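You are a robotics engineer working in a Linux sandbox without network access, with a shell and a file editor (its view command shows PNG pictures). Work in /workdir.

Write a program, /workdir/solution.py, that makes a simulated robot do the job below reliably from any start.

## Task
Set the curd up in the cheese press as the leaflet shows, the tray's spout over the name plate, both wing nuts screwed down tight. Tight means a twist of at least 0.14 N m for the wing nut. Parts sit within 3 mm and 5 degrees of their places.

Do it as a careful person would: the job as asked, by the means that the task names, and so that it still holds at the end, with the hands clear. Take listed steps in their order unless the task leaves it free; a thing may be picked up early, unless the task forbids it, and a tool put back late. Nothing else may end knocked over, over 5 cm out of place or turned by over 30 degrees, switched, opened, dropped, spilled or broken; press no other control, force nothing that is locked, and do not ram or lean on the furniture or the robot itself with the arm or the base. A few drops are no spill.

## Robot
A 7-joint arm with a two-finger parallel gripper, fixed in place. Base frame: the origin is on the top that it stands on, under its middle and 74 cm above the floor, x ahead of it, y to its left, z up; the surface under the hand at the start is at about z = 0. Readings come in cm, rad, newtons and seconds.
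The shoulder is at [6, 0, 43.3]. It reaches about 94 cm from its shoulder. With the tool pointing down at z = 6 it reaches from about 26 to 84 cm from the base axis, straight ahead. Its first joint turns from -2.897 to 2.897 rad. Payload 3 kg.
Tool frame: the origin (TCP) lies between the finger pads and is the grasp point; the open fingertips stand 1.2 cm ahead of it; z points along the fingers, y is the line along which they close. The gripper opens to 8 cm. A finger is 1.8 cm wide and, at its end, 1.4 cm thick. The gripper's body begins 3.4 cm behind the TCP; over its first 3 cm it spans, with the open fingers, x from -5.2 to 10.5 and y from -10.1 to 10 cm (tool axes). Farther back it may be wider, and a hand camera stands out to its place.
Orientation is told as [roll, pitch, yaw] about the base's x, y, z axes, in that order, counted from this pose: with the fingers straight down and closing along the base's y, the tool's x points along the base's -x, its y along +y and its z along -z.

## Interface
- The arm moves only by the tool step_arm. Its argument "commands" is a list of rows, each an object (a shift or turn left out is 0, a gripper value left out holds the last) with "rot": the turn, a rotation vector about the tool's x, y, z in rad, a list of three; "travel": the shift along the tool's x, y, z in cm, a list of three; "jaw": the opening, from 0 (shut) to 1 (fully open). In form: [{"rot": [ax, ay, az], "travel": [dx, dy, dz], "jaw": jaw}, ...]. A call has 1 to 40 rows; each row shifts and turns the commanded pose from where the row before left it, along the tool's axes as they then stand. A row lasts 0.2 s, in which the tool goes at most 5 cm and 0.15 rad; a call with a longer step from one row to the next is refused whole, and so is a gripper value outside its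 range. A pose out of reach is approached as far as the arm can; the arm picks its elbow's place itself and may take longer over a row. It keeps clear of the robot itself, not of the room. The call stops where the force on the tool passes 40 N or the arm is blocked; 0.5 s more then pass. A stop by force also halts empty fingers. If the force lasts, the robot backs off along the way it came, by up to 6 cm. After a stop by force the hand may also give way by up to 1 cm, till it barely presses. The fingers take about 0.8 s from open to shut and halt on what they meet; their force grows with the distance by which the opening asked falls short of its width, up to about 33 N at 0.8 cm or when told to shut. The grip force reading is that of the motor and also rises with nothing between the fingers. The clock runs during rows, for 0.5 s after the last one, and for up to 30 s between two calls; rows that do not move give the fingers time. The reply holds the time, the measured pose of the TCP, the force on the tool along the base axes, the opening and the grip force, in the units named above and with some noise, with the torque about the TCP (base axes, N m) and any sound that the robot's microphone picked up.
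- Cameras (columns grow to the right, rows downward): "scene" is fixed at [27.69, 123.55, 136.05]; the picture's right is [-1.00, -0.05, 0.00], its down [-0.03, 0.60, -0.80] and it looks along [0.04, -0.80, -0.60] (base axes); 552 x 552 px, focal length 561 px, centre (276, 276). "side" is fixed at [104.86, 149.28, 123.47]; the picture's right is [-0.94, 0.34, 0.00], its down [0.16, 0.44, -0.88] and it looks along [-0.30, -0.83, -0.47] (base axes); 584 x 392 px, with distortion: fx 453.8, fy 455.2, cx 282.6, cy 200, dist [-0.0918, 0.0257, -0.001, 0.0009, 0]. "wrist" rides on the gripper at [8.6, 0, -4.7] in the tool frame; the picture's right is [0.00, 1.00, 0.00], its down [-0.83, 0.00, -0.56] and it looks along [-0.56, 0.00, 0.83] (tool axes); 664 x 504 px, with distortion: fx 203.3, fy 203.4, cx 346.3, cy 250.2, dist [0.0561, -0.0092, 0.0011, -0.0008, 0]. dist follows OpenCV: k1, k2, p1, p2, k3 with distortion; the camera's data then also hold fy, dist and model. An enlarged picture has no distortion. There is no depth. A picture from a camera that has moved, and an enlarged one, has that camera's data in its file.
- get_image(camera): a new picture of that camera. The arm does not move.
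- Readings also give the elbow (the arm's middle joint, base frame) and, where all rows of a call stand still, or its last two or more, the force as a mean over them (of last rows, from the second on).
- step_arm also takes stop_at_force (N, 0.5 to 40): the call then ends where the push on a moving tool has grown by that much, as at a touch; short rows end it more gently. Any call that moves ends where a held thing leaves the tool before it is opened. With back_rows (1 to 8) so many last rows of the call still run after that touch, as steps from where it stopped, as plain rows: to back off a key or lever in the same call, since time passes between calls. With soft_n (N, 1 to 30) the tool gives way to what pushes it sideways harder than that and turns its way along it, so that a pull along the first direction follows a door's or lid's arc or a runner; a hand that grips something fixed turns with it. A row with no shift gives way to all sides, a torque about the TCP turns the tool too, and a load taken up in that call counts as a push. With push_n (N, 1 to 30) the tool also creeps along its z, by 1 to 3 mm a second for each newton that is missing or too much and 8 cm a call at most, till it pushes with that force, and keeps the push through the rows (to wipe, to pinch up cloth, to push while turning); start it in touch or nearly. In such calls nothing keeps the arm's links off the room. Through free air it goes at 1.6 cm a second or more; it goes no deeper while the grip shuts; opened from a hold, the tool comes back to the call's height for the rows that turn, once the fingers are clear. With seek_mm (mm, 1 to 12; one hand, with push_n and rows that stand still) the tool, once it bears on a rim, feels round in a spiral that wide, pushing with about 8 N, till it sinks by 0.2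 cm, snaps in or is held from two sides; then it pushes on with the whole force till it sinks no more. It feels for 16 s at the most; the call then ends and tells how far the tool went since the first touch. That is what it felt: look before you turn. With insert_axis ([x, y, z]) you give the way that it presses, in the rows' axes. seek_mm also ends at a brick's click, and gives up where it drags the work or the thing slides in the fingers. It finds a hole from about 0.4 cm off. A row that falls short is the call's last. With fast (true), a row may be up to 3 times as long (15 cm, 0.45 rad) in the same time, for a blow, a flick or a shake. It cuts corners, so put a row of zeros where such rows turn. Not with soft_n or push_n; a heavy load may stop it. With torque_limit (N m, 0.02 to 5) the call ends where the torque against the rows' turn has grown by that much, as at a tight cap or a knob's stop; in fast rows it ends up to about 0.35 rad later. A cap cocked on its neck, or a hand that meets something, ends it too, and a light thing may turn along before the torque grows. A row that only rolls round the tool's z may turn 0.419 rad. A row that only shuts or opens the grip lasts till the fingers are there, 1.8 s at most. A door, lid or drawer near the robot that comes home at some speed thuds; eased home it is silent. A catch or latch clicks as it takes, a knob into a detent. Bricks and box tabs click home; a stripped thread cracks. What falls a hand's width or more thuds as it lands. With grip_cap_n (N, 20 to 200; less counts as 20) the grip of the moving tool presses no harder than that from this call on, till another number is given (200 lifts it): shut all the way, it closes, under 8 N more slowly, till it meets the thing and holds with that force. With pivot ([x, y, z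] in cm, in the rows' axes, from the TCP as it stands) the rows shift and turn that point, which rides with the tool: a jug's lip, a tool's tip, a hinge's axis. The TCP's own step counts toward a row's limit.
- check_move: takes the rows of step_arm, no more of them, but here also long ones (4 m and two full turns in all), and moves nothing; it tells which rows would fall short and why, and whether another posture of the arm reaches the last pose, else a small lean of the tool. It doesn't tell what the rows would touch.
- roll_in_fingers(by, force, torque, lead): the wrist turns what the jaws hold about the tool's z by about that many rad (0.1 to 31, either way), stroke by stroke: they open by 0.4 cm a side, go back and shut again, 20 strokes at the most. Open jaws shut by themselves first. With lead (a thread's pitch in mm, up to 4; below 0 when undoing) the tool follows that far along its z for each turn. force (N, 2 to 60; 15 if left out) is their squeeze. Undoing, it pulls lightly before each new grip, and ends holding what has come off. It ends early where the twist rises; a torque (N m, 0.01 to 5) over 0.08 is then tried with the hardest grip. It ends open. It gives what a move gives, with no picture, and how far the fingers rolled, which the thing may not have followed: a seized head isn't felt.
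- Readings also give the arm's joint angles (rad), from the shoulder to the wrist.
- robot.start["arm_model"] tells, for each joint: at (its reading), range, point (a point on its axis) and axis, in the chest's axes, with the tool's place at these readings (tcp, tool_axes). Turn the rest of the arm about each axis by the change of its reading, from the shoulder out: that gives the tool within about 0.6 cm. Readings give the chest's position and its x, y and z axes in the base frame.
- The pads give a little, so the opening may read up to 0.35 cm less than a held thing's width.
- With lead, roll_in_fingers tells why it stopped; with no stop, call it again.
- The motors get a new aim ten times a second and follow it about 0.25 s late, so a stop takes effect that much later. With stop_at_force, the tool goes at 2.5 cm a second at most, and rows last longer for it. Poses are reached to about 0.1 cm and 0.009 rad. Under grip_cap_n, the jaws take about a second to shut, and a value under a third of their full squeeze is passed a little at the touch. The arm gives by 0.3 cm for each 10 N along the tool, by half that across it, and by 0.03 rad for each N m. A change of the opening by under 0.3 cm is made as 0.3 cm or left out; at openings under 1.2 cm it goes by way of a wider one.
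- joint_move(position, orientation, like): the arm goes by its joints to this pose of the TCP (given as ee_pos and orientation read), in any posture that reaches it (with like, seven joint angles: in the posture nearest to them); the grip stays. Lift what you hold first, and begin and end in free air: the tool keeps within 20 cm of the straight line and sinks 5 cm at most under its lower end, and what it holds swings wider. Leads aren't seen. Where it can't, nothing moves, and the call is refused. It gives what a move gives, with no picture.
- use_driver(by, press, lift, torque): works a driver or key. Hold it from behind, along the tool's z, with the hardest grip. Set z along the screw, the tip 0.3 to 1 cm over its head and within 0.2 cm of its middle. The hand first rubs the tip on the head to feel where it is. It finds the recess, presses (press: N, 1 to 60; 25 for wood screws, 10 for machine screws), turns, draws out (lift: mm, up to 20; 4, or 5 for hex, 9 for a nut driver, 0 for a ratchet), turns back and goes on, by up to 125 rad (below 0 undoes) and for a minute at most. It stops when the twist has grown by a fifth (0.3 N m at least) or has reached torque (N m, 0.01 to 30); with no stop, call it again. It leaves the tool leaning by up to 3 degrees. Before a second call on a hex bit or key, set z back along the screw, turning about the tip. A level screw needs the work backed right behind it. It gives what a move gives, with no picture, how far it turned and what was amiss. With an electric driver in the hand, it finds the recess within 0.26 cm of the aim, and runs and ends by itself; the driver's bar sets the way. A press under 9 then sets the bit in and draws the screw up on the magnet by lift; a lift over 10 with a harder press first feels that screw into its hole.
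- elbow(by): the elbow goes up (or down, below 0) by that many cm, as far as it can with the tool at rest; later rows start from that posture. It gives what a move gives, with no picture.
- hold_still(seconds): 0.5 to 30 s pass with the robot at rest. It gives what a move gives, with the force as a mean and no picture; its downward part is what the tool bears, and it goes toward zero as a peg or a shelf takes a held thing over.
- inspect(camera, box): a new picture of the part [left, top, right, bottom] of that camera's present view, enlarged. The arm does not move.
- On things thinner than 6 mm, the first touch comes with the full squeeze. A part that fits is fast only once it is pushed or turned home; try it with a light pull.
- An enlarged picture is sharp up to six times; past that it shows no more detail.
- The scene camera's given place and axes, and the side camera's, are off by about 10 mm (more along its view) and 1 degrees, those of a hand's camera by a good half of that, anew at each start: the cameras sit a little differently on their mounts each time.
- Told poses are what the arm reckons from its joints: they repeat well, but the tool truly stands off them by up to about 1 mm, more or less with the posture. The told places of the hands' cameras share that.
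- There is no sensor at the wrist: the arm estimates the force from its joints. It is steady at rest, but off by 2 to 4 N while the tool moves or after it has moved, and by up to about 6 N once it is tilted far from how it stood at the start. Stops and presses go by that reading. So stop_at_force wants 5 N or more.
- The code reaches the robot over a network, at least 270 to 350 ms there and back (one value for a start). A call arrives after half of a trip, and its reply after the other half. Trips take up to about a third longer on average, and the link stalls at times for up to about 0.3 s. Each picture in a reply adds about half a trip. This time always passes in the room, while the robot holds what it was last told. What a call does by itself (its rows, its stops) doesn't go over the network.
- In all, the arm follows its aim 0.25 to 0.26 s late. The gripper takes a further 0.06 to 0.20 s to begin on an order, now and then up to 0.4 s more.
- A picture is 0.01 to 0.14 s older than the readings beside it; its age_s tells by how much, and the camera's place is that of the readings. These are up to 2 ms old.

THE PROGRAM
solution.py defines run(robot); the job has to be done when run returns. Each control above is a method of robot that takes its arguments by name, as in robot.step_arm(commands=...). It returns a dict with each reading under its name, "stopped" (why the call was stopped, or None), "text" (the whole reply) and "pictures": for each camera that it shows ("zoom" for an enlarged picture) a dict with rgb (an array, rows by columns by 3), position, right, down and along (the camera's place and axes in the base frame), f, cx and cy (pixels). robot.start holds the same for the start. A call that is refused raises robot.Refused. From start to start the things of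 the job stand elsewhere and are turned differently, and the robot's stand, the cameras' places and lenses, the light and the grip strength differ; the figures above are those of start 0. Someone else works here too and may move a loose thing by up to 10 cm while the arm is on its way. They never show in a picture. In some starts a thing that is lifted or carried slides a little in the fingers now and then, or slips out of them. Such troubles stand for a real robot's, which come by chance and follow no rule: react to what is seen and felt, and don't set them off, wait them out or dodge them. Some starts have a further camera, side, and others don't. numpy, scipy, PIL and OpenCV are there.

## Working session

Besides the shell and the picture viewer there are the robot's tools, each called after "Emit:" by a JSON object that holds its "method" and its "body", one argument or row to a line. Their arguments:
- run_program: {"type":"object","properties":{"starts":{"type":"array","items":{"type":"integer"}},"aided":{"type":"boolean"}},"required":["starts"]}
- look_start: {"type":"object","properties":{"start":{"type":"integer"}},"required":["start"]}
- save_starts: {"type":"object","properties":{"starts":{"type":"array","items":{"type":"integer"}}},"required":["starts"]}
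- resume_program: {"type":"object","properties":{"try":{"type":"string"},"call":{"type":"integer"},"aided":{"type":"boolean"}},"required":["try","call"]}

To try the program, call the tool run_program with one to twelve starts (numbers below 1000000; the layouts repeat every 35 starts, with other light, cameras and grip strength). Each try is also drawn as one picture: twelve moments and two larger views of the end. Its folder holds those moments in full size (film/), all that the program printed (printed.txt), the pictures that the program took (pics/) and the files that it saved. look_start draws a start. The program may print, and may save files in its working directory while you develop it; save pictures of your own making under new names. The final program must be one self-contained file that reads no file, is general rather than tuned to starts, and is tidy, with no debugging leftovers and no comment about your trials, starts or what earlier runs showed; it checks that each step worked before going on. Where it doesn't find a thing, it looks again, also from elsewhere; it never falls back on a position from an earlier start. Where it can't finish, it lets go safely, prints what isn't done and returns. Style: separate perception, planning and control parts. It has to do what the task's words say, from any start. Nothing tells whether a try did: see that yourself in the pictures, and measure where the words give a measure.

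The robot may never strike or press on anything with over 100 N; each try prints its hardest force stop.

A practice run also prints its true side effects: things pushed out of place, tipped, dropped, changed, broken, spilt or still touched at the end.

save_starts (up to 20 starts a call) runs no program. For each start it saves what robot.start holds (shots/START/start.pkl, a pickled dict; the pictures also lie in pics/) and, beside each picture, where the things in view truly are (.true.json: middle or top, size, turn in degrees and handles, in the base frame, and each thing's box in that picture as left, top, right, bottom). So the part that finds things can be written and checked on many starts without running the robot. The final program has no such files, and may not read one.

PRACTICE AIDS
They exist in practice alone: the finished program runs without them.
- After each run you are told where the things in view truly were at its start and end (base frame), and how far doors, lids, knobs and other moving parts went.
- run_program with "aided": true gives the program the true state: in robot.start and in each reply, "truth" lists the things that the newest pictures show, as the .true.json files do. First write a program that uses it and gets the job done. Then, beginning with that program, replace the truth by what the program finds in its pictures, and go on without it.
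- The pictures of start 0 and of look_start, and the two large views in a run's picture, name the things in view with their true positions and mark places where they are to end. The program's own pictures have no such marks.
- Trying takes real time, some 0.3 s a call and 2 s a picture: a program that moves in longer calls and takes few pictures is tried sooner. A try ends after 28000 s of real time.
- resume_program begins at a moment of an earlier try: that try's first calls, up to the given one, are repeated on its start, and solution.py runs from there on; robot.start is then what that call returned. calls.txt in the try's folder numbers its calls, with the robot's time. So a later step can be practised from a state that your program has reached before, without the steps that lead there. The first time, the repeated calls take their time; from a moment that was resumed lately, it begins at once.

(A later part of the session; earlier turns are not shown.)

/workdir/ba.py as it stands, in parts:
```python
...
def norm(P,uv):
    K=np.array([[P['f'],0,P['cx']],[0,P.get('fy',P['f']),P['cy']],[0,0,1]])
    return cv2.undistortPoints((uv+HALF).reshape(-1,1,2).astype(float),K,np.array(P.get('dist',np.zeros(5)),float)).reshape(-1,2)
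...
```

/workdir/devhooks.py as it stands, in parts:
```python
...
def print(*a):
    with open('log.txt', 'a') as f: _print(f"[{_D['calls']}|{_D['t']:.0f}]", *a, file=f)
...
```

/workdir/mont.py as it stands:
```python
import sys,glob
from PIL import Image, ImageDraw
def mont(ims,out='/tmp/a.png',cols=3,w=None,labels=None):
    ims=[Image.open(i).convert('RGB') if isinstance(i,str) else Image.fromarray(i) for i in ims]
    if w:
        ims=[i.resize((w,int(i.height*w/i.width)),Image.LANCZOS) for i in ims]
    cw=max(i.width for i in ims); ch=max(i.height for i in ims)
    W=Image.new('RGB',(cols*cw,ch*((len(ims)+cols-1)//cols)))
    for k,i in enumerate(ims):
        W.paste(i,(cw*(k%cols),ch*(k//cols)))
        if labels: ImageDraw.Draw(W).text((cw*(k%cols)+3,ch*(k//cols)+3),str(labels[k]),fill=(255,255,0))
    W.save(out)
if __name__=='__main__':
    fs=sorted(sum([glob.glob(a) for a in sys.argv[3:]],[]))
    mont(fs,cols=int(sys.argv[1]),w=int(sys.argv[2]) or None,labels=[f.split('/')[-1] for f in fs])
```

Emit:
{"method": "run_program", "body": {
  "starts": [200,201,202,203,204,205,206,207,208,209,210,211]
}}

```text
start 200: the program ran to its end; ended at 1600 s after 783 calls; force stops 0; side effects: none; picture: runs/070_start200/film.png
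truly, at the start (base frame, cm): whey tray middle [65.3, 7.6, 2.3], turned -135.0 degrees; drained curd middle [72.3, 14.9, 3.6], turned 25.0 degrees; cheese mould middle [52.7, 20.4, 4.5], turned 38.0 degrees; follower disc middle [56.6, 35.2, 2.6], turned -97.0 degrees; pressure block middle [30.1, -31.2, 2.6], turned 7.0 degrees; press crossbar middle [36.8, 7.8, 1.9], turned -135.0 degrees; press spring middle [53.4, -7.6, 2.6], turned 44.0 degrees; thick washer middle [35.0, -14.5, 2.3], turned -135.0 degrees; press spring middle [50.1, -15.6, 2.6], turned -138.0 degrees; thick washer middle [30.1, -19.4, 2.3], turned -135.0 degrees; wing nut middle [26.9, 5.5, 1.0], turned 0.0 degrees; wing nut middle [21.9, -14.1, 2.3], turned -135.0 degrees; yellow t-shirt middle [53.9, -32.0, 3.2], its own corners (two of the hem, then the upper outer ends) [[49.5, -27.9, 0.2], [53.6, -31.3, 0.1], [49.2, -41.5, 0.1], [55.9, -23.0, 0.1]], the middle of its top edge [59.2, -38.6, 0.3], 19% lying open; folded green t-shirt middle [30.0, -54.1, 3.1], turned 46.0 degrees; folded blue t-shirt middle [29.1, -53.7, 1.0], turned 44.0 degrees; cheese press bed middle [46.3, -1.8, 9.7], turned -135.0 degrees
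truly, at the end (base frame, cm): whey tray middle [45.5, -0.8, 4.8], turned -135.0 degrees; drained curd middle [46.3, -1.8, 6.5], turned -132.0 degrees; cheese mould middle [46.2, -1.8, 7.4], turned -71.0 degrees; follower disc middle [46.2, -1.8, 10.5], turned -52.0 degrees; pressure block middle [46.2, -1.8, 11.3], turned 68.0 degrees; press crossbar middle [46.4, -1.7, 13.4], turned 45.0 degrees; press spring middle [40.3, -7.8, 15.5], turned 61.0 degrees; thick washer middle [40.4, -7.7, 17.1], turned 138.0 degrees; press spring middle [52.3, 4.3, 15.5], turned -67.0 degrees; thick washer middle [52.3, 4.3, 17.1], turned 46.0 degrees; wing nut middle [40.3, -7.8, 18.5], turned 44.0 degrees; wing nut middle [52.3, 4.2, 18.5], turned 151.0 degrees; cheese press bed middle [46.3, -1.8, 9.7], turned -135.0 degrees; grey dairy board middle [44.9, -0.4, 1.3], turned -135.0 degrees; cheese press leaflet middle [76.3, -9.5, 13.3], turned -132.0 degrees
Setback with the spring: the fingers did not close on the spring as they should
The press is set up, and both wing nuts are tight.

start 201: the program ran to its end; ended at 1567 s after 798 calls; force stops 0; side effects: none; picture: runs/070_start201/film.png
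truly, at the start (base frame, cm): whey tray middle [72.3, 14.7, 2.3], turned -135.0 degrees; drained curd middle [67.7, 29.1, 3.6], turned 71.0 degrees; cheese mould middle [61.3, 20.7, 4.5], turned -133.0 degrees; follower disc middle [60.7, 39.3, 2.6], turned -93.0 degrees; pressure block middle [41.5, -23.1, 2.6], turned -52.0 degrees; press crossbar middle [42.6, 18.0, 1.9], turned -155.0 degrees; press spring middle [61.6, -2.9, 2.6], turned 7.0 degrees; thick washer middle [42.1, -7.4, 2.3], turned -135.0 degrees; press spring middle [54.5, -10.4, 2.6], turned -96.0 degrees; thick washer middle [37.1, -12.4, 2.3], turned -135.0 degrees; wing nut middle [48.2, 13.2, 2.1], turned 44.0 degrees; wing nut middle [29.0, -7.1, 2.3], turned -135.0 degrees; cheese press bed middle [53.4, 5.3, 9.7], turned -135.0 degrees; grey dairy board middle [52.0, 6.7, 1.3], turned -135.0 degrees; yellow t-shirt middle [61.0, -25.0, 3.2], its own corners (two of the hem, then the upper outer ends) [[56.5, -20.9, 0.2], [60.7, -24.3, 0.1], [56.3, -34.5, 0.1], [63.0, -15.9, 0.1]], the middle of its top edge [66.3, -31.5, 0.3], 19% lying open; cheese press leaflet middle [93.2, 5.9, 13.3], turned -139.0 degrees
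truly, at the end (base frame, cm): whey tray middle [52.6, 6.2, 4.8], turned -135.0 degrees; drained curd middle [53.6, 5.3, 6.5], turned 52.0 degrees; cheese mould middle [53.5, 5.4, 7.4], turned -63.0 degrees; follower disc middle [53.4, 5.3, 10.5], turned -51.0 degrees; pressure block middle [53.5, 5.3, 11.3], turned -42.0 degrees; press crossbar middle [53.4, 5.3, 13.4], turned -135.0 degrees; press spring middle [47.4, -0.7, 15.5], turned -107.0 degrees; thick washer middle [47.4, -0.7, 17.1], turned -157.0 degrees; press spring middle [59.4, 11.3, 15.5], turned -125.0 degrees; thick washer middle [59.5, 11.3, 17.1], turned 7.0 degrees; wing nut middle [47.4, -0.7, 18.5], turned 150.0 degrees; wing nut middle [59.4, 11.3, 18.5], turned 136.0 degrees; cheese press bed middle [53.4, 5.3, 9.7], turned -135.0 degrees; grey dairy board middle [52.0, 6.7, 1.3], turned -135.0 degrees; cheese press leaflet middle [93.2, 5.9, 13.3], turned -139.0 degrees
Setback with the wing nut: the part has slipped from the fingers
The press is set up, and both wing nuts are tight.

start 202: the program ran to its end; ended at 1449 s after 704 calls; force stops 0; side effects: none; picture: runs/070_start202/film.png
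truly, at the start (base frame, cm): whey tray middle [31.7, 62.0, 2.3], turned -164.0 degrees; drained curd middle [35.2, 75.1, 3.6], turned -127.0 degrees; cheese mould middle [13.1, 56.4, 4.5], turned 99.0 degrees; follower disc middle [12.7, 77.0, 2.4], turned -15.0 degrees; pressure block middle [40.4, 10.0, 2.6], turned -152.0 degrees; press crossbar middle [16.9, 40.2, 1.9], turned -98.0 degrees; press spring middle [38.3, 22.0, 2.6], turned 32.0 degrees; thick washer middle [30.0, 24.5, 2.3], turned -90.0 degrees; press spring middle [45.0, 30.6, 0.8], turned 91.0 degrees; thick washer middle [30.0, 17.5, 2.3], turned -90.0 degrees; wing nut middle [22.3, 6.7, 1.0], turned 104.0 degrees; wing nut middle [20.5, 15.5, 2.3], turned -90.0 degrees; yellow t-shirt middle [55.8, 25.5, 3.2], its own corners (two of the hem, then the upper outer ends) [[49.7, 25.2, 0.2], [55.1, 25.7, 0.1], [59.2, 15.4, 0.1], [50.8, 33.3, 0.1]], the middle of its top edge [64.1, 24.6, 0.3], 19% lying open; folded green t-shirt middle [54.5, -7.0, 3.1], turned 91.0 degrees; folded blue t-shirt middle [53.5, -7.4, 1.0], turned 89.0 degrees
truly, at the end (base frame, cm): whey tray middle [27.9, 41.5, 4.8], turned -90.0 degrees; drained curd middle [29.0, 41.5, 6.5], turned 64.0 degrees; cheese mould middle [29.1, 41.5, 7.4], turned -161.0 degrees; follower disc middle [29.1, 41.6, 10.5], turned 134.0 degrees; pressure block middle [29.1, 41.6, 11.3], turned -110.0 degrees; press crossbar middle [29.0, 41.4, 13.4], turned 90.0 degrees; press spring middle [29.0, 49.9, 15.5], turned 11.0 degrees; thick washer middle [29.0, 33.1, 17.1], turned 151.0 degrees; press spring middle [29.0, 33.1, 15.5], turned -97.0 degrees; thick washer middle [29.0, 50.0, 17.1], turned 64.0 degrees; wing nut middle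 [29.0, 33.0, 18.5], turned 179.0 degrees; wing nut middle [29.0, 50.0, 18.5], turned 89.0 degrees; cheese press bed middle [29.0, 41.5, 9.7], turned -90.0 degrees; grey dairy board middle [27.0, 41.5, 1.3], turned -90.0 degrees; cheese press leaflet middle [57.8, 62.1, 13.3], turned -93.0 degrees
The press is set up, and both wing nuts are tight.

start 203: the program ran to its end; ended at 1498 s after 740 calls; force stops 0; side effects: none; picture: runs/070_start203/film.png
truly, at the start (base frame, cm): whey tray middle [40.8, 56.5, 2.3], turned -90.0 degrees; drained curd middle [40.2, 69.5, 3.6], turned 178.0 degrees; cheese mould middle [18.5, 54.2, 4.5], turned -29.0 degrees; follower disc middle [16.2, 67.1, 2.8], turned -23.0 degrees; pressure block middle [51.2, 6.2, 1.8], turned 98.0 degrees; press crossbar middle [16.2, 39.9, 1.9], turned 136.0 degrees; press spring middle [46.9, 31.3, 2.6], turned 148.0 degrees; thick washer middle [35.0, 19.5, 2.3], turned -90.0 degrees; press spring middle [46.4, 17.9, 2.6], turned -14.0 degrees; thick washer middle [35.0, 12.5, 2.3], turned -90.0 degrees; wing nut middle [30.3, 10.6, 2.1], turned 90.0 degrees; wing nut middle [25.5, 10.5, 2.3], turned -90.0 degrees; cheese press bed middle [34.0, 36.5, 9.7], turned -90.0 degrees; grey dairy board middle [32.0, 36.5, 1.3], turned -90.0 degrees; cheese press leaflet middle [62.5, 51.4, 13.3], turned -91.0 degrees
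truly, at the end (base frame, cm): whey tray middle [32.9, 36.4, 4.8], turned -90.0 degrees; drained curd middle [33.9, 36.3, 6.5], turned 132.0 degrees; cheese mould middle [34.0, 36.3, 7.4], turned -125.0 degrees; follower disc middle [34.1, 36.4, 10.5], turned -36.0 degrees; pressure block middle [34.2, 36.4, 11.3], turned -21.0 degrees; press crossbar middle [34.0, 36.6, 13.4], turned 90.0 degrees; press spring middle [34.0, 28.0, 15.5], turned 180.0 degrees; thick washer middle [34.0, 28.0, 17.1], turned 152.0 degrees; press spring middle [34.0, 45.0, 15.5], turned 53.0 degrees; thick washer middle [33.9, 45.0, 17.1], turned -117.0 degrees; wing nut middle [34.0, 45.0, 18.5], turned -88.0 degrees; wing nut middle [34.0, 28.0, 18.5], turned -90.0 degrees; cheese press bed middle [34.0, 36.5, 9.7], turned -90.0 degrees; grey dairy board middle [32.0, 36.5, 1.3], turned -90.0 degrees; cheese press leaflet middle [62.5, 51.4, 13.3], turned -91.0 degrees
Setback with the follower: the follower has gone from under the hand
Setback with the crossbar: the seat is not seen where it was
The press is set up, and both wing nuts are tight.

start 204: the program ran to its end; ended at 1462 s after 751 calls; force stops 0; side effects: none; picture: runs/070_start204/film.png
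truly, at the start (base frame, cm): whey tray middle [35.8, 61.5, 2.3], turned -90.0 degrees; drained curd middle [29.7, 74.7, 3.6], turned 119.0 degrees; cheese mould middle [21.7, 61.8, 4.5], turned -179.0 degrees; follower disc middle [13.6, 71.2, 2.8], turned -156.0 degrees; pressure block middle [45.0, 9.3, 2.0], turned -162.0 degrees; press crossbar middle [8.9, 51.9, 1.3], turned 95.0 degrees; press spring middle [41.3, 30.9, 2.6], turned -170.0 degrees; thick washer middle [30.0, 24.5, 2.3], turned -90.0 degrees; press spring middle [44.8, 45.3, 0.8], turned -90.0 degrees; thick washer middle [30.0, 17.5, 2.3], turned -90.0 degrees; wing nut middle [37.5, 8.5, 2.0], turned 38.0 degrees; wing nut middle [20.5, 15.5, 2.3], turned -90.0 degrees; cheese press bed middle [29.0, 41.5, 9.7], turned -90.0 degrees; grey dairy board middle [27.0, 41.5, 1.3], turned -90.0 degrees; yellow t-shirt middle [55.8, 25.5, 3.2], its own corners (two of the hem, then the upper outer ends) [[49.7, 25.2, 0.2], [55.1, 25.7, 0.1], [59.2, 15.4, 0.1], [50.8, 33.3, 0.1]], the middle of its top edge [64.1, 24.6, 0.3], 19% lying open
truly, at the end (base frame, cm): whey tray middle [27.9, 41.5, 4.8], turned -90.0 degrees; drained curd middle [29.1, 41.5, 6.5], turned -126.0 degrees; cheese mould middle [29.1, 41.6, 7.4], turned -118.0 degrees; follower disc middle [29.0, 41.5, 10.5], turned 89.0 degrees; pressure block middle [29.0, 41.5, 11.3], turned 140.0 degrees; press crossbar middle [29.0, 41.5, 13.4], turned -90.0 degrees; press spring middle [29.0, 50.0, 15.5], turned 175.0 degrees; thick washer middle [29.0, 50.0, 17.1], turned -174.0 degrees; press spring middle [28.9, 33.1, 15.5], turned 79.0 degrees; thick washer middle [29.0, 33.0, 17.1], turned -132.0 degrees; wing nut middle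 [29.0, 33.0, 18.5], turned -1.0 degrees; wing nut middle [29.0, 50.0, 18.5], turned 89.0 degrees; cheese press bed middle [29.0, 41.5, 9.7], turned -90.0 degrees; grey dairy board middle [27.0, 41.5, 1.3], turned -90.0 degrees; cheese press leaflet middle [58.8, 58.7, 13.3], turned -89.0 degrees
Setback with the block: the block is not where it was noted
Setback with the block: the block is not where it was noted
The press is set up, and both wing nuts are tight.

start 205: the program ran to its end; ended at 1382 s after 669 calls; force stops 0; side effects: none; picture: runs/070_start205/film.png
truly, at the start (base frame, cm): whey tray middle [40.8, 56.5, 2.3], turned -90.0 degrees; drained curd middle [36.8, 66.5, 3.6], turned -80.0 degrees; cheese mould middle [21.7, 57.7, 4.5], turned -137.0 degrees; follower disc middle [14.1, 69.3, 2.3], turned 59.0 degrees; pressure block middle [46.8, 6.3, 2.6], turned 165.0 degrees; press crossbar middle [17.9, 34.4, 1.9], turned 43.0 degrees; press spring middle [46.6, 32.8, 2.6], turned -165.0 degrees; thick washer middle [35.0, 19.5, 2.3], turned -90.0 degrees; press spring middle [45.5, 43.0, 2.6], turned -88.0 degrees; thick washer middle [35.0, 12.5, 2.3], turned -90.0 degrees; wing nut middle [37.6, 7.7, 2.1], turned -4.0 degrees; wing nut middle [26.5, 7.2, 2.1], turned 160.0 degrees; cheese press bed middle [34.0, 36.5, 9.7], turned -90.0 degrees; grey dairy board middle [32.0, 36.5, 1.3], turned -90.0 degrees
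truly, at the end (base frame, cm): whey tray middle [32.8, 36.5, 4.8], turned -90.0 degrees; drained curd middle [34.0, 36.6, 6.5], turned 38.0 degrees; cheese mould middle [34.0, 36.5, 7.4], turned 44.0 degrees; follower disc middle [34.1, 36.5, 10.5], turned 11.0 degrees; pressure block middle [34.1, 36.5, 11.3], turned 148.0 degrees; press crossbar middle [34.0, 36.6, 13.4], turned -90.0 degrees; press spring middle [34.1, 45.0, 15.5], turned -127.0 degrees; thick washer middle [34.0, 45.0, 17.1], turned 146.0 degrees; press spring middle [34.0, 28.0, 15.5], turned 7.0 degrees; thick washer middle [34.0, 28.0, 17.1], turned -129.0 degrees; wing nut middle [34.0, 28.0, 18.5], turned 1.0 degrees; wing nut middle [34.0, 45.0, 18.5], turned -67.0 degrees; cheese press bed middle [34.0, 36.5, 9.7], turned -90.0 degrees; grey dairy board middle [32.0, 36.5, 1.3], turned -90.0 degrees; cheese press leaflet middle [61.8, 54.1, 13.3], turned -89.0 degrees
The press is set up, and both wing nuts are tight.

start 206: the program ran to its end; ended at 1269 s after 642 calls; force stops 0; side effects: none; picture: runs/070_start206/film.png
truly, at the start (base frame, cm): whey tray middle [40.8, 61.5, 2.3], turned -90.0 degrees; drained curd middle [34.0, 72.2, 3.6], turned 35.0 degrees; cheese mould middle [26.7, 58.9, 4.5], turned 11.0 degrees; follower disc middle [13.4, 67.7, 2.2], turned 8.0 degrees; pressure block middle [47.8, 15.7, 2.6], turned 55.0 degrees; press crossbar middle [16.1, 42.7, 1.9], turned -167.0 degrees; press spring middle [45.4, 45.6, 2.6], turned 178.0 degrees; thick washer middle [35.0, 24.5, 2.3], turned -90.0 degrees; press spring middle [30.5, 26.6, 2.6], turned 146.0 degrees; thick washer middle [35.0, 17.5, 2.3], turned -90.0 degrees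; wing nut middle [29.1, 9.0, 2.0], turned 64.0 degrees; wing nut middle [25.5, 15.5, 2.3], turned -90.0 degrees; cheese press bed middle [34.0, 41.5, 9.7], turned -90.0 degrees; grey dairy board middle [32.0, 41.5, 1.3], turned -90.0 degrees; cheese press leaflet middle [60.4, 64.3, 13.3], turned -87.0 degrees
truly, at the end (base frame, cm): whey tray middle [32.9, 41.5, 4.8], turned -90.0 degrees; drained curd middle [34.1, 41.4, 6.5], turned -109.0 degrees; cheese mould middle [34.1, 41.5, 7.4], turned 50.0 degrees; follower disc middle [34.1, 41.5, 10.5], turned -36.0 degrees; pressure block middle [34.2, 41.5, 11.3], turned -90.0 degrees; press crossbar middle [33.9, 41.5, 13.4], turned -90.0 degrees; press spring middle [34.0, 33.1, 15.5], turned -97.0 degrees; thick washer middle [34.1, 50.0, 17.1], turned 60.0 degrees; press spring middle [34.0, 50.0, 15.5], turned -71.0 degrees; thick washer middle [34.0, 33.0, 17.1], turned 141.0 degrees; wing nut middle [34.0, 50.0, 18.5], turned 8.0 degrees; wing nut middle [34.0, 33.0, 18.5], turned 105.0 degrees; cheese press bed middle [34.0, 41.5, 9.7], turned -90.0 degrees; grey dairy board middle [32.0, 41.5, 1.3], turned -90.0 degrees; cheese press leaflet middle [60.4, 64.3, 13.3], turned -87.0 degrees
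The press is set up, and both wing nuts are tight.

start 207: the program ran to its end; ended at 1552 s after 771 calls; force stops 1, the hardest at 40 N; side effects: none; picture: runs/070_start207/film.png
truly, at the start (base frame, cm): whey tray middle [35.8, 63.8, 2.3], turned -170.0 degrees; drained curd middle [27.0, 77.0, 3.2], turned 178.0 degrees; cheese mould middle [23.5, 59.2, 4.5], turned -74.0 degrees; follower disc middle [10.1, 74.6, 2.5], turned -144.0 degrees; pressure block middle [40.6, 12.6, 2.6], turned 142.0 degrees; press crossbar middle [10.0, 40.4, 1.6], turned -83.0 degrees; press spring middle [24.6, 21.3, 2.6], turned -8.0 degrees; thick washer middle [30.0, 24.5, 2.3], turned -90.0 degrees; press spring middle [42.5, 46.0, 2.6], turned -148.0 degrees; thick washer middle [30.0, 17.5, 2.3], turned -90.0 degrees; wing nut middle [30.7, 11.5, 2.1], turned 61.0 degrees; wing nut middle [21.5, 12.4, 2.1], turned 147.0 degrees; cheese press bed middle [29.0, 41.5, 9.7], turned -90.0 degrees; grey dairy board middle [27.0, 41.5, 1.3], turned -90.0 degrees
truly, at the end (base frame, cm): whey tray middle [27.9, 41.5, 4.8], turned -90.0 degrees; drained curd middle [29.0, 41.5, 6.5], turned -92.0 degrees; cheese mould middle [29.1, 41.6, 7.4], turned 166.0 degrees; follower disc middle [29.1, 41.7, 10.5], turned -83.0 degrees; pressure block middle [29.1, 41.7, 11.3], turned 130.0 degrees; press crossbar middle [29.0, 41.4, 13.4], turned 90.0 degrees; press spring middle [29.0, 49.9, 15.5], turned 23.0 degrees; thick washer middle [29.0, 32.9, 17.1], turned -92.0 degrees; press spring middle [29.0, 32.9, 15.5], turned 34.0 degrees; thick washer middle [29.0, 50.0, 17.1], turned 52.0 degrees; wing nut middle [29.0, 50.0, 18.5], turned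 -89.0 degrees; wing nut middle [29.0, 33.0, 18.5], turned 46.0 degrees; cheese press bed middle [29.0, 41.5, 9.7], turned -90.0 degrees; grey dairy board middle [27.0, 41.5, 1.3], turned -90.0 degrees; cheese press leaflet middle [57.6, 58.0, 13.3], turned -96.0 degrees
Setback with the block: the block has gone from under the hand
Setback with the wing nut: the fingers did not close on the wing nut as they should
The press is set up, and both wing nuts are tight.

start 208: the program ran to its end; ended at 1503 s after 702 calls; force stops 0; side effects: none; picture: runs/070_start208/film.png
truly, at the start (base frame, cm): whey tray middle [72.5, 20.5, 2.3], turned 55.0 degrees; drained curd middle [80.3, 32.3, 3.6], turned -150.0 degrees; cheese mould middle [55.8, 32.0, 4.5], turned 142.0 degrees; follower disc middle [73.7, 42.6, 2.4], turned 130.0 degrees; pressure block middle [44.6, -18.9, 2.6], turned 73.0 degrees; press crossbar middle [41.7, 17.4, 1.9], turned -134.0 degrees; press spring middle [64.1, -6.1, 1.4], turned 173.0 degrees; thick washer middle [45.6, -3.9, 2.3], turned -135.0 degrees; press spring middle [43.7, -0.6, 2.6], turned -158.0 degrees; thick washer middle [40.7, -8.8, 2.3], turned -135.0 degrees; wing nut middle [37.6, -11.4, 2.1], turned -42.0 degrees; wing nut middle [32.5, -3.5, 2.3], turned -135.0 degrees; yellow t-shirt middle [64.5, -21.4, 3.2], its own corners (two of the hem, then the upper outer ends) [[60.1, -17.3, 0.2], [64.2, -20.7, 0.1], [59.8, -30.9, 0.1], [66.5, -12.4, 0.1]], the middle of its top edge [69.8, -28.0, 0.3], 19% lying open; cheese press bed middle [56.9, 8.8, 9.7], turned -135.0 degrees; grey dairy board middle [55.5, 10.3, 1.3], turned -135.0 degrees; folded green t-shirt middle [40.7, -43.5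, 3.1], turned 46.0 degrees
truly, at the end (base frame, cm): whey tray middle [56.1, 9.7, 4.8], turned -135.0 degrees; drained curd middle [57.0, 8.8, 6.5], turned 29.0 degrees; cheese mould middle [57.1, 8.8, 7.4], turned -54.0 degrees; follower disc middle [57.0, 8.8, 10.5], turned -49.0 degrees; pressure block middle [57.0, 8.8, 11.3], turned -151.0 degrees; press crossbar middle [56.9, 8.8, 13.4], turned -135.0 degrees; press spring middle [51.0, 2.7, 15.5], turned -159.0 degrees; thick washer middle [50.9, 2.9, 17.1], turned 83.0 degrees; press spring middle [62.9, 14.8, 15.5], turned -125.0 degrees; thick washer middle [62.9, 14.8, 17.1], turned -142.0 degrees; wing nut middle [62.9, 14.8, 18.5], turned -50.0 degrees; wing nut middle [50.9, 2.8, 18.5], turned 130.0 degrees; cheese press bed middle [56.9, 8.8, 9.7], turned -135.0 degrees; grey dairy board middle [55.5, 10.2, 1.3], turned -135.0 degrees; cheese press leaflet middle [93.9, 7.9, 13.3], turned -132.0 degrees
Setback with the mould: the mould has gone from under the hand
Setback with the mould: the part has slipped from the fingers
The press is set up, and both wing nuts are tight.

start 209: the program ran to its end; ended at 1461 s after 701 calls; force stops 0; side effects: none; picture: runs/070_start209/film.png
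truly, at the start (base frame, cm): whey tray middle [68.8, 25.3, 2.3], turned -135.0 degrees; drained curd middle [76.4, 35.9, 3.6], turned 64.0 degrees; cheese mould middle [56.6, 35.9, 4.5], turned -132.0 degrees; follower disc middle [66.7, 52.0, 1.6], turned 26.0 degrees; pressure block middle [39.9, -13.6, 2.6], turned 174.0 degrees; press crossbar middle [40.9, 30.8, 1.9], turned -13.0 degrees; press spring middle [46.0, -10.2, 1.4], turned 18.0 degrees; thick washer middle [38.5, 3.2, 2.3], turned -135.0 degrees; press spring middle [62.8, 14.6, 2.6], turned 42.0 degrees; thick washer middle [33.6, -1.8, 2.3], turned -135.0 degrees; wing nut middle [33.6, 8.1, 2.1], turned 9.0 degrees; wing nut middle [25.5, 3.5, 2.3], turned -135.0 degrees; cheese press bed middle [49.8, 15.9, 9.7], turned -135.0 degrees; grey dairy board middle [48.4, 17.3, 1.3], turned -135.0 degrees
truly, at the end (base frame, cm): whey tray middle [49.0, 16.8, 4.8], turned -135.0 degrees; drained curd middle [49.8, 15.9, 6.5], turned -118.0 degrees; cheese mould middle [49.9, 15.9, 7.4], turned -92.0 degrees; follower disc middle [49.8, 15.9, 10.5], turned 177.0 degrees; pressure block middle [49.8, 15.8, 11.3], turned -151.0 degrees; press crossbar middle [49.8, 15.9, 13.4], turned -135.0 degrees; press spring middle [55.8, 21.9, 15.5], turned 8.0 degrees; thick washer middle [43.9, 9.9, 17.1], turned 14.0 degrees; press spring middle [43.9, 9.8, 15.5], turned 8.0 degrees; thick washer middle [55.8, 21.9, 17.1], turned -130.0 degrees; wing nut middle [43.8, 9.9, 18.5], turned -135.0 degrees; wing nut middle [55.9, 21.9, 18.5], turned 45.0 degrees; cheese press bed middle [49.9, 15.9, 9.7], turned -135.0 degrees; grey dairy board middle [48.4, 17.3, 1.3], turned -135.0 degrees; cheese press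 leaflet middle [82.5, 6.6, 13.3], turned -138.0 degrees
The press is set up, and both wing nuts are tight.

start 210: the program ran to its end; ended at 1383 s after 683 calls; force stops 0; side effects: none; picture: runs/070_start210/film.png
truly, at the start (base frame, cm): whey tray middle [68.8, 11.1, 2.3], turned -135.0 degrees; drained curd middle [76.2, 19.4, 3.6], turned -150.0 degrees; cheese mould middle [50.8, 20.9, 4.5], turned 159.0 degrees; follower disc middle [58.8, 37.9, 2.5], turned -91.0 degrees; pressure block middle [59.8, -13.0, 1.4], turned -163.0 degrees; press crossbar middle [37.5, 12.7, 1.9], turned -82.0 degrees; press spring middle [43.4, -12.7, 2.6], turned -99.0 degrees; thick washer middle [38.5, -11.0, 2.3], turned -135.0 degrees; press spring middle [44.0, -22.1, 2.6], turned -79.0 degrees; grey dairy board middle [48.4, 3.2, 1.3], turned -135.0 degrees; cheese press bed middle [49.9, 1.8, 9.7], turned -135.0 degrees
truly, at the end (base frame, cm): whey tray middle [48.9, 2.6, 4.8], turned -135.0 degrees; drained curd middle [49.9, 1.8, 6.5], turned -27.0 degrees; cheese mould middle [49.7, 1.8, 7.4], turned 98.0 degrees; follower disc middle [49.9, 1.7, 10.5], turned 57.0 degrees; pressure block middle [49.8, 1.7, 11.3], turned -48.0 degrees; press crossbar middle [49.8, 1.8, 13.4], turned -135.0 degrees; press spring middle [55.8, 7.8, 15.5], turned 135.0 degrees; thick washer middle [43.9, -4.2, 17.1], turned 92.0 degrees; press spring middle [43.9, -4.3, 15.5], turned 89.0 degrees; thick washer middle [55.9, 7.8, 17.1], turned -172.0 degrees; wing nut middle [55.9, 7.8, 18.5], turned 49.0 degrees; wing nut middle [43.8, -4.2, 18.5], turned 156.0 degrees; cheese press bed middle [49.9, 1.8, 9.7], turned -135.0 degrees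; grey dairy board middle [48.4, 3.2, 1.3], turned -135.0 degrees; cheese press leaflet middle [86.8, 2.8, 13.3], turned -135.0 degrees
Setback with the follower: the part has slipped from the fingers
The press is set up, and both wing nuts are tight.

start 211: the program ran to its end; ended at 2001 s after 929 calls; force stops 0; side effects: none; picture: runs/070_start211/film.png
truly, at the start (base frame, cm): whey tray middle [72.3, 21.7, 2.3], turned -135.0 degrees; drained curd middle [78.6, 30.5, 3.6], turned -142.0 degrees; cheese mould middle [58.7, 32.5, 4.5], turned -135.0 degrees; follower disc middle [68.4, 49.7, 2.2], turned -72.0 degrees; pressure block middle [42.6, -15.1, 2.6], turned 154.0 degrees; press crossbar middle [46.1, 32.0, 1.8], turned -59.0 degrees; press spring middle [46.2, -1.4, 2.6], turned 14.0 degrees; thick washer middle [42.1, -0.3, 2.3], turned -135.0 degrees; press spring middle [34.9, 0.0, 2.6], turned 98.0 degrees; thick washer middle [37.1, -5.3, 2.3], turned -135.0 degrees; wing nut middle [29.6, 15.5, 1.2], turned 163.0 degrees; wing nut middle [26.5, -3.6, 2.1], turned -156.0 degrees
truly, at the end (base frame, cm): whey tray middle [52.6, 13.3, 4.8], turned -135.0 degrees; drained curd middle [53.5, 12.4, 6.5], turned 67.0 degrees; cheese mould middle [53.5, 12.4, 7.4], turned 0.0 degrees; follower disc middle [53.6, 12.5, 10.5], turned 72.0 degrees; pressure block middle [53.6, 12.6, 11.3], turned 52.0 degrees; press crossbar middle [53.4, 12.4, 13.4], turned -135.0 degrees; press spring middle [47.3, 6.4, 15.5], turned 95.0 degrees; thick washer middle [59.4, 18.4, 17.1], turned 141.0 degrees; press spring middle [59.5, 18.4, 15.5], turned 109.0 degrees; thick washer middle [47.3, 6.4, 17.1], turned -90.0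 degrees; wing nut middle [47.4, 6.4, 18.5], turned 49.0 degrees; wing nut middle [59.4, 18.4, 18.5], turned -135.0 degrees; cheese press bed middle [53.4, 12.4, 9.7], turned -135.0 degrees; grey dairy board middle [52.0, 13.8, 1.3], turned -135.0 degrees; cheese press leaflet middle [84.4, 4.7, 13.3], turned -138.0 degrees
Setback with the tray: the seat is not seen where it was
Setback with the block: the part has slipped from the fingers
Setback with the wing nut: the fingers did not close on the wing nut as they should
Setback with the wing nut: the part has slipped from the fingers
The press is set up, and both wing nuts are tight.
```

```bash
cd /workdir && ls runs/070_start207 && tail -12 runs/070_start207/calls.txt | cut -c1-220; grep -n -i -E "force|stop" runs/070_start207/calls.txt | head -20 | cut -c1-220; python3 - <<'E'
import numpy as np
# true end middles from the reply: bed xy, yaw, tray, curd, mould, follower, block, crossbar, springs, washers, nuts
D={
200:((46.3,-1.8),-135,[(45.5,-0.8),(46.3,-1.8),(46.2,-1.8),(46.2,-1.8),(46.2,-1.8),(46.4,-1.7)],[(40.3,-7.8),(40.4,-7.7),(52.3,4.3),(52.3,4.3),(40.3,-7.8),(52.3,4.2)]),
201:((53.4,5.3),-135,[(52.6,6.2),(53.6,5.3),(53.5,5.4),(53.4,5.3),(53.5,5.3),(53.4,5.3)],[(47.4,-.7),(47.4,-.7),(59.4,11.3),(59.5,11.3),(47.4,-.7),(59.4,11.3)]),
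202:((29,41.5),-90,[(27.9,41.5),(29,41.5),(29.1,41.5),(29.1,41.6),(29.1,41.6),(29,41.4)],[(29,49.9),(29,33.1),(29,33.1),(29,50),(29,33),(29,50)]),
203:((34,36.5),-90,[(32.9,36.4),(33.9,36.3),(34,36.3),(34.1,36.4),(34.2,36.4),(34,36.6)],[(34,28),(34,28),(34,45),(33.9,45),(34,45),(34,28)]),
204:((29,41.5),-90,[(27.9,41.5),(29.1,41.5),(29.1,41.6),(29,41.5),(29,41.5),(29,41.5)],[(29,50),(29,50),(28.9,33.1),(29,33),(29,33),(29,50)]),
205:((34,36.5),-90,[(32.8,36.5),(34,36.6),(34,36.5),(34.1,36.5),(34.1,36.5),(34,36.6)],[(34.1,45),(34,45),(34,28),(34,28),(34,28),(34,45)]),
206:((34,41.5),-90,[(32.9,41.5),(34.1,41.4),(34.1,41.5),(34.1,41.5),(34.2,41.5),(33.9,41.5)],[(34,33.1),(34.1,50),(34,50),(34,33),(34,50),(34,33)]),
207:((29,41.5),-90,[(27.9,41.5),(29,41.5),(29.1,41.6),(29.1,41.7),(29.1,41.7),(29,41.4)],[(29,49.9),(29,32.9),(29,32.9),(29,50),(29,50),(29,33)]),
208:((56.9,8.8),-135,[(56.1,9.7),(57,8.8),(57.1,8.8),(57,8.8),(57,8.8),(56.9,8.8)],[(51,2.7),(50.9,2.9),(62.9,14.8),(62.9,14.8),(62.9,14.8),(50.9,2.8)]),
209:((49.9,15.9),-135,[(49,16.8),(49.8,15.9),(49.9,15.9),(49.8,15.9),(49.8,15.8),(49.8,15.9)],[(55.8,21.9),(43.9,9.9),(43.9,9.8),(55.8,21.9),(43.8,9.9),(55.9,21.9)]),
210:((49.9,1.8),-135,[(48.9,2.6),(49.9,1.8),(49.7,1.8),(49.9,1.7),(49.8,1.7),(49.8,1.8)],[(55.8,7.8),(43.9,-4.2),(43.9,-4.3),(55.9,7.8),(55.9,7.8),(43.8,-4.2)]),
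211:((53.4,12.4),-135,[(52.6,13.3),(53.5,12.4),(53.5,12.4),(53.6,12.5),(53.6,12.6),(53.4,12.4)],[(47.3,6.4),(59.4,18.4),(59.5,18.4),(47.3,6.4),(47.4,6.4),(59.4,18.4)])}
for s,(b,y,c,p) in D.items():
    a=np.radians(y); R=np.array([[np.cos(a),-np.sin(a)],[np.sin(a),np.cos(a)]])
    c=(np.array(c)-b)@R; c[0]-=(0,-1.2); p=(np.array(p)-b)@R; p[:,0]=abs(p[:,0])-8.5
    print(s,'off mm',(10*np.linalg.norm(c,axis=1)).round(1),'posts',(10*np.linalg.norm(p,axis=1)).max().round(1))
E
```

```text
calls.txt
film
film.png
pics
printed.txt
solution.py
758 1536.4 s step_arm
759 1537.5 s step_arm
760 1539.2 s step_arm
761 1540.8 s step_arm
762 1541.1 s inspect
763 1544.3 s step_arm
764 1544.6 s inspect
765 1546.7 s step_arm
766 1548.1 s step_arm
767 1549.5 s step_arm
768 1550.6 s step_arm
769 1551.8 s step_arm
200 off mm [1.6 0.  1.  1.  1.  1.4] posts 1.6
201 off mm [0.7 2.  1.4 0.  1.  0. ] posts 0.9
202 off mm [1.  0.  1.  1.4 1.4 1. ] posts 1.0
203 off mm [1.4 2.2 2.  1.4 2.2 1. ] posts 1.0
204 off mm [1.  1.  1.4 0.  0.  0. ] posts 1.4
205 off mm [0. 1. 0. 1. 1. 1.] posts 1.0
206 off mm [1.  1.4 1.  1.  2.  1. ] posts 1.0
207 off mm [1.  0.  1.4 2.2 2.2 1. ] posts 1.0
208 off mm [0.7 1.  2.  1.  1.  0. ] posts 1.4
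209 off mm [0.7 1.  0.  1.  1.4 1. ] posts 1.1
210 off mm [1.6 0.  2.  1.  1.4 1. ] posts 1.1
211 off mm [0.7 1.  1.  2.2 2.8 0. ] posts 0.9
```

View /workdir/runs/070_start207/film.png

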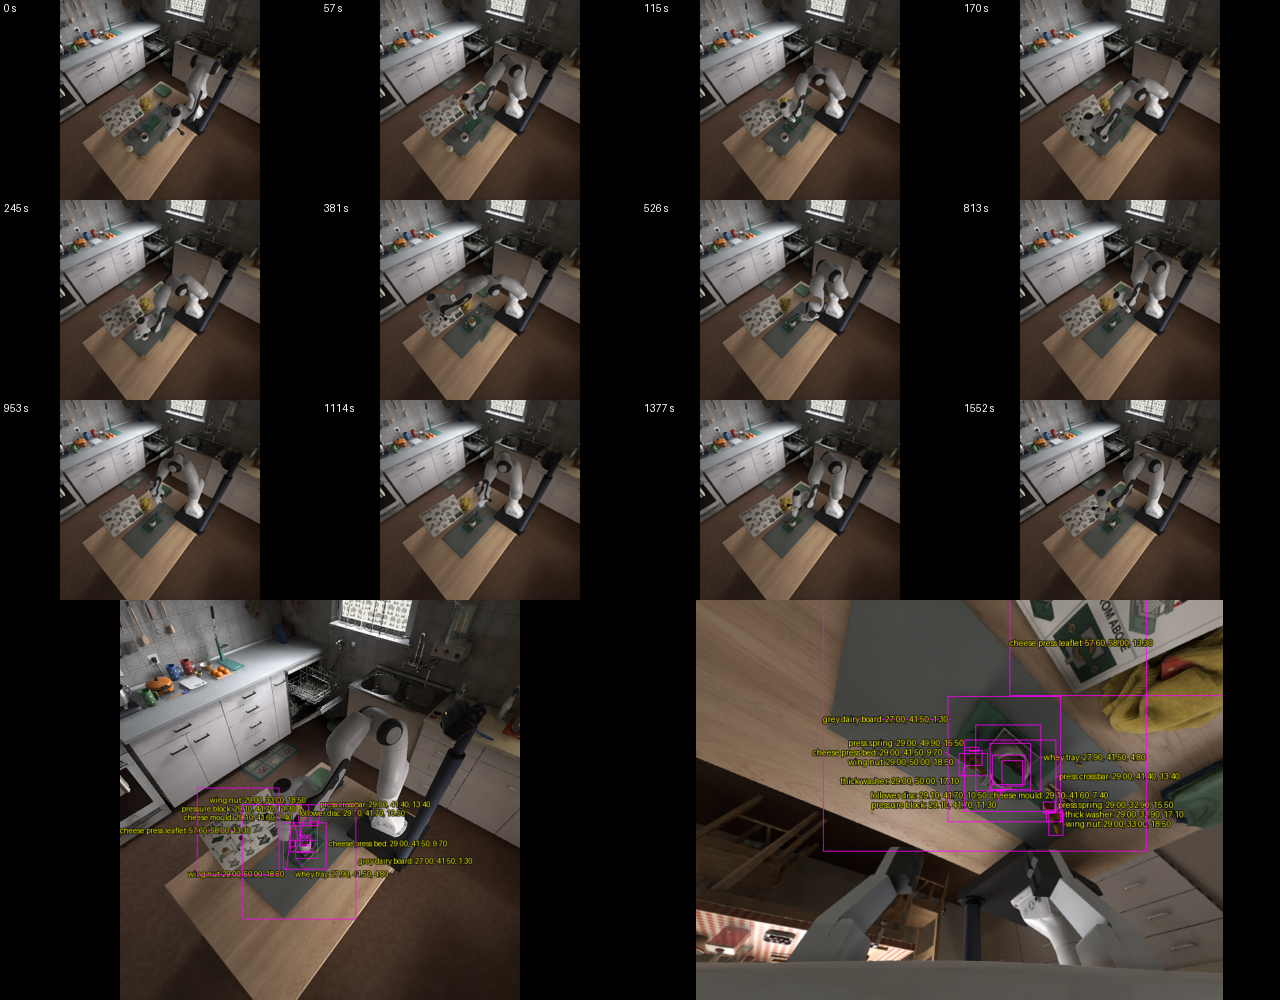

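```bash
cd /workdir && F=""; for s in $(seq 200 211); do F="$F $(ls runs/070_start$s/pics/*.png runs/070_start$s/pics/*.jpg 2>/dev/null | sort -V | tail -1)"; done; echo $F; python3 mont.py 4 380 $F; cmp solution.py runs/070_start211/solution.py && echo same; grep -h " True left" runs/069_start227/log.txt runs/068_start12[3679]/log.txt | awk '{print $3,$5,$NF}'
```

```text
runs/070_start200/pics/841_zoom.png runs/070_start201/pics/853_zoom.png runs/070_start202/pics/758_zoom.png runs/070_start203/pics/795_zoom.png runs/070_start204/pics/807_zoom.png runs/070_start205/pics/724_zoom.png runs/070_start206/pics/693_zoom.png runs/070_start207/pics/826_zoom.png runs/070_start208/pics/755_zoom.png runs/070_start209/pics/753_zoom.png runs/070_start210/pics/736_zoom.png runs/070_start211/pics/989_zoom.png
same
1 17.41 0.82/1.73/33.2
-1 17.37 0.78/1.78/35.8
1 17.47 1.05/1.86/37.3
-1 17.46 0.83/1.84/35.0
1 17.46 0.55/1.94/14.7
-1 17.44 0.84/2.02/16.1
1 17.41 0.94/1.86/36.4
-1 17.40 0.53/1.95/14.6
1 17.42 0.96/1.92/15.0
-1 17.42 0.8/1.89/24.0
```

View /tmp/a.png

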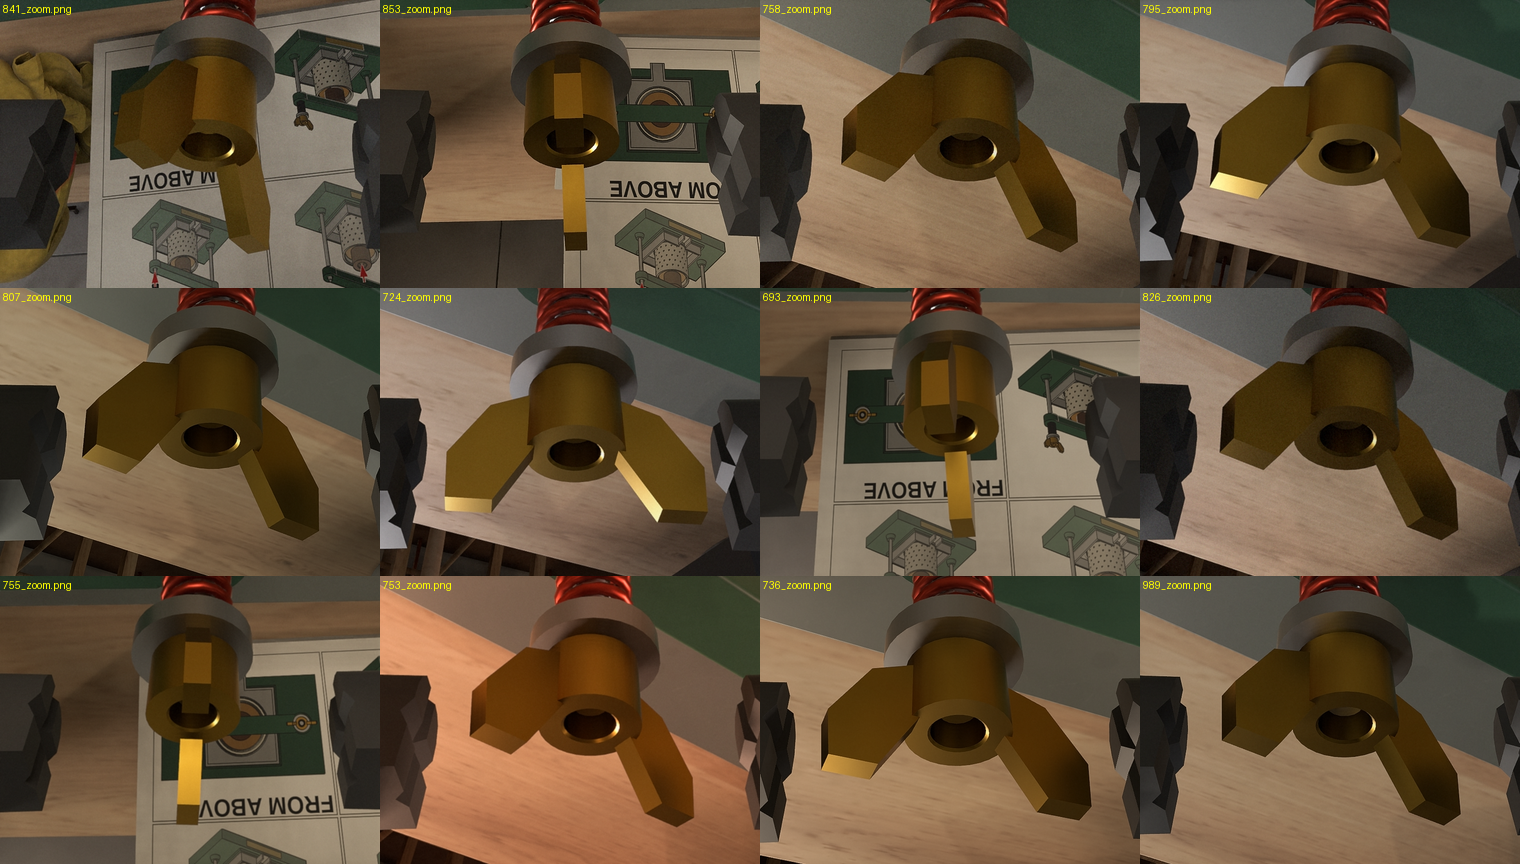

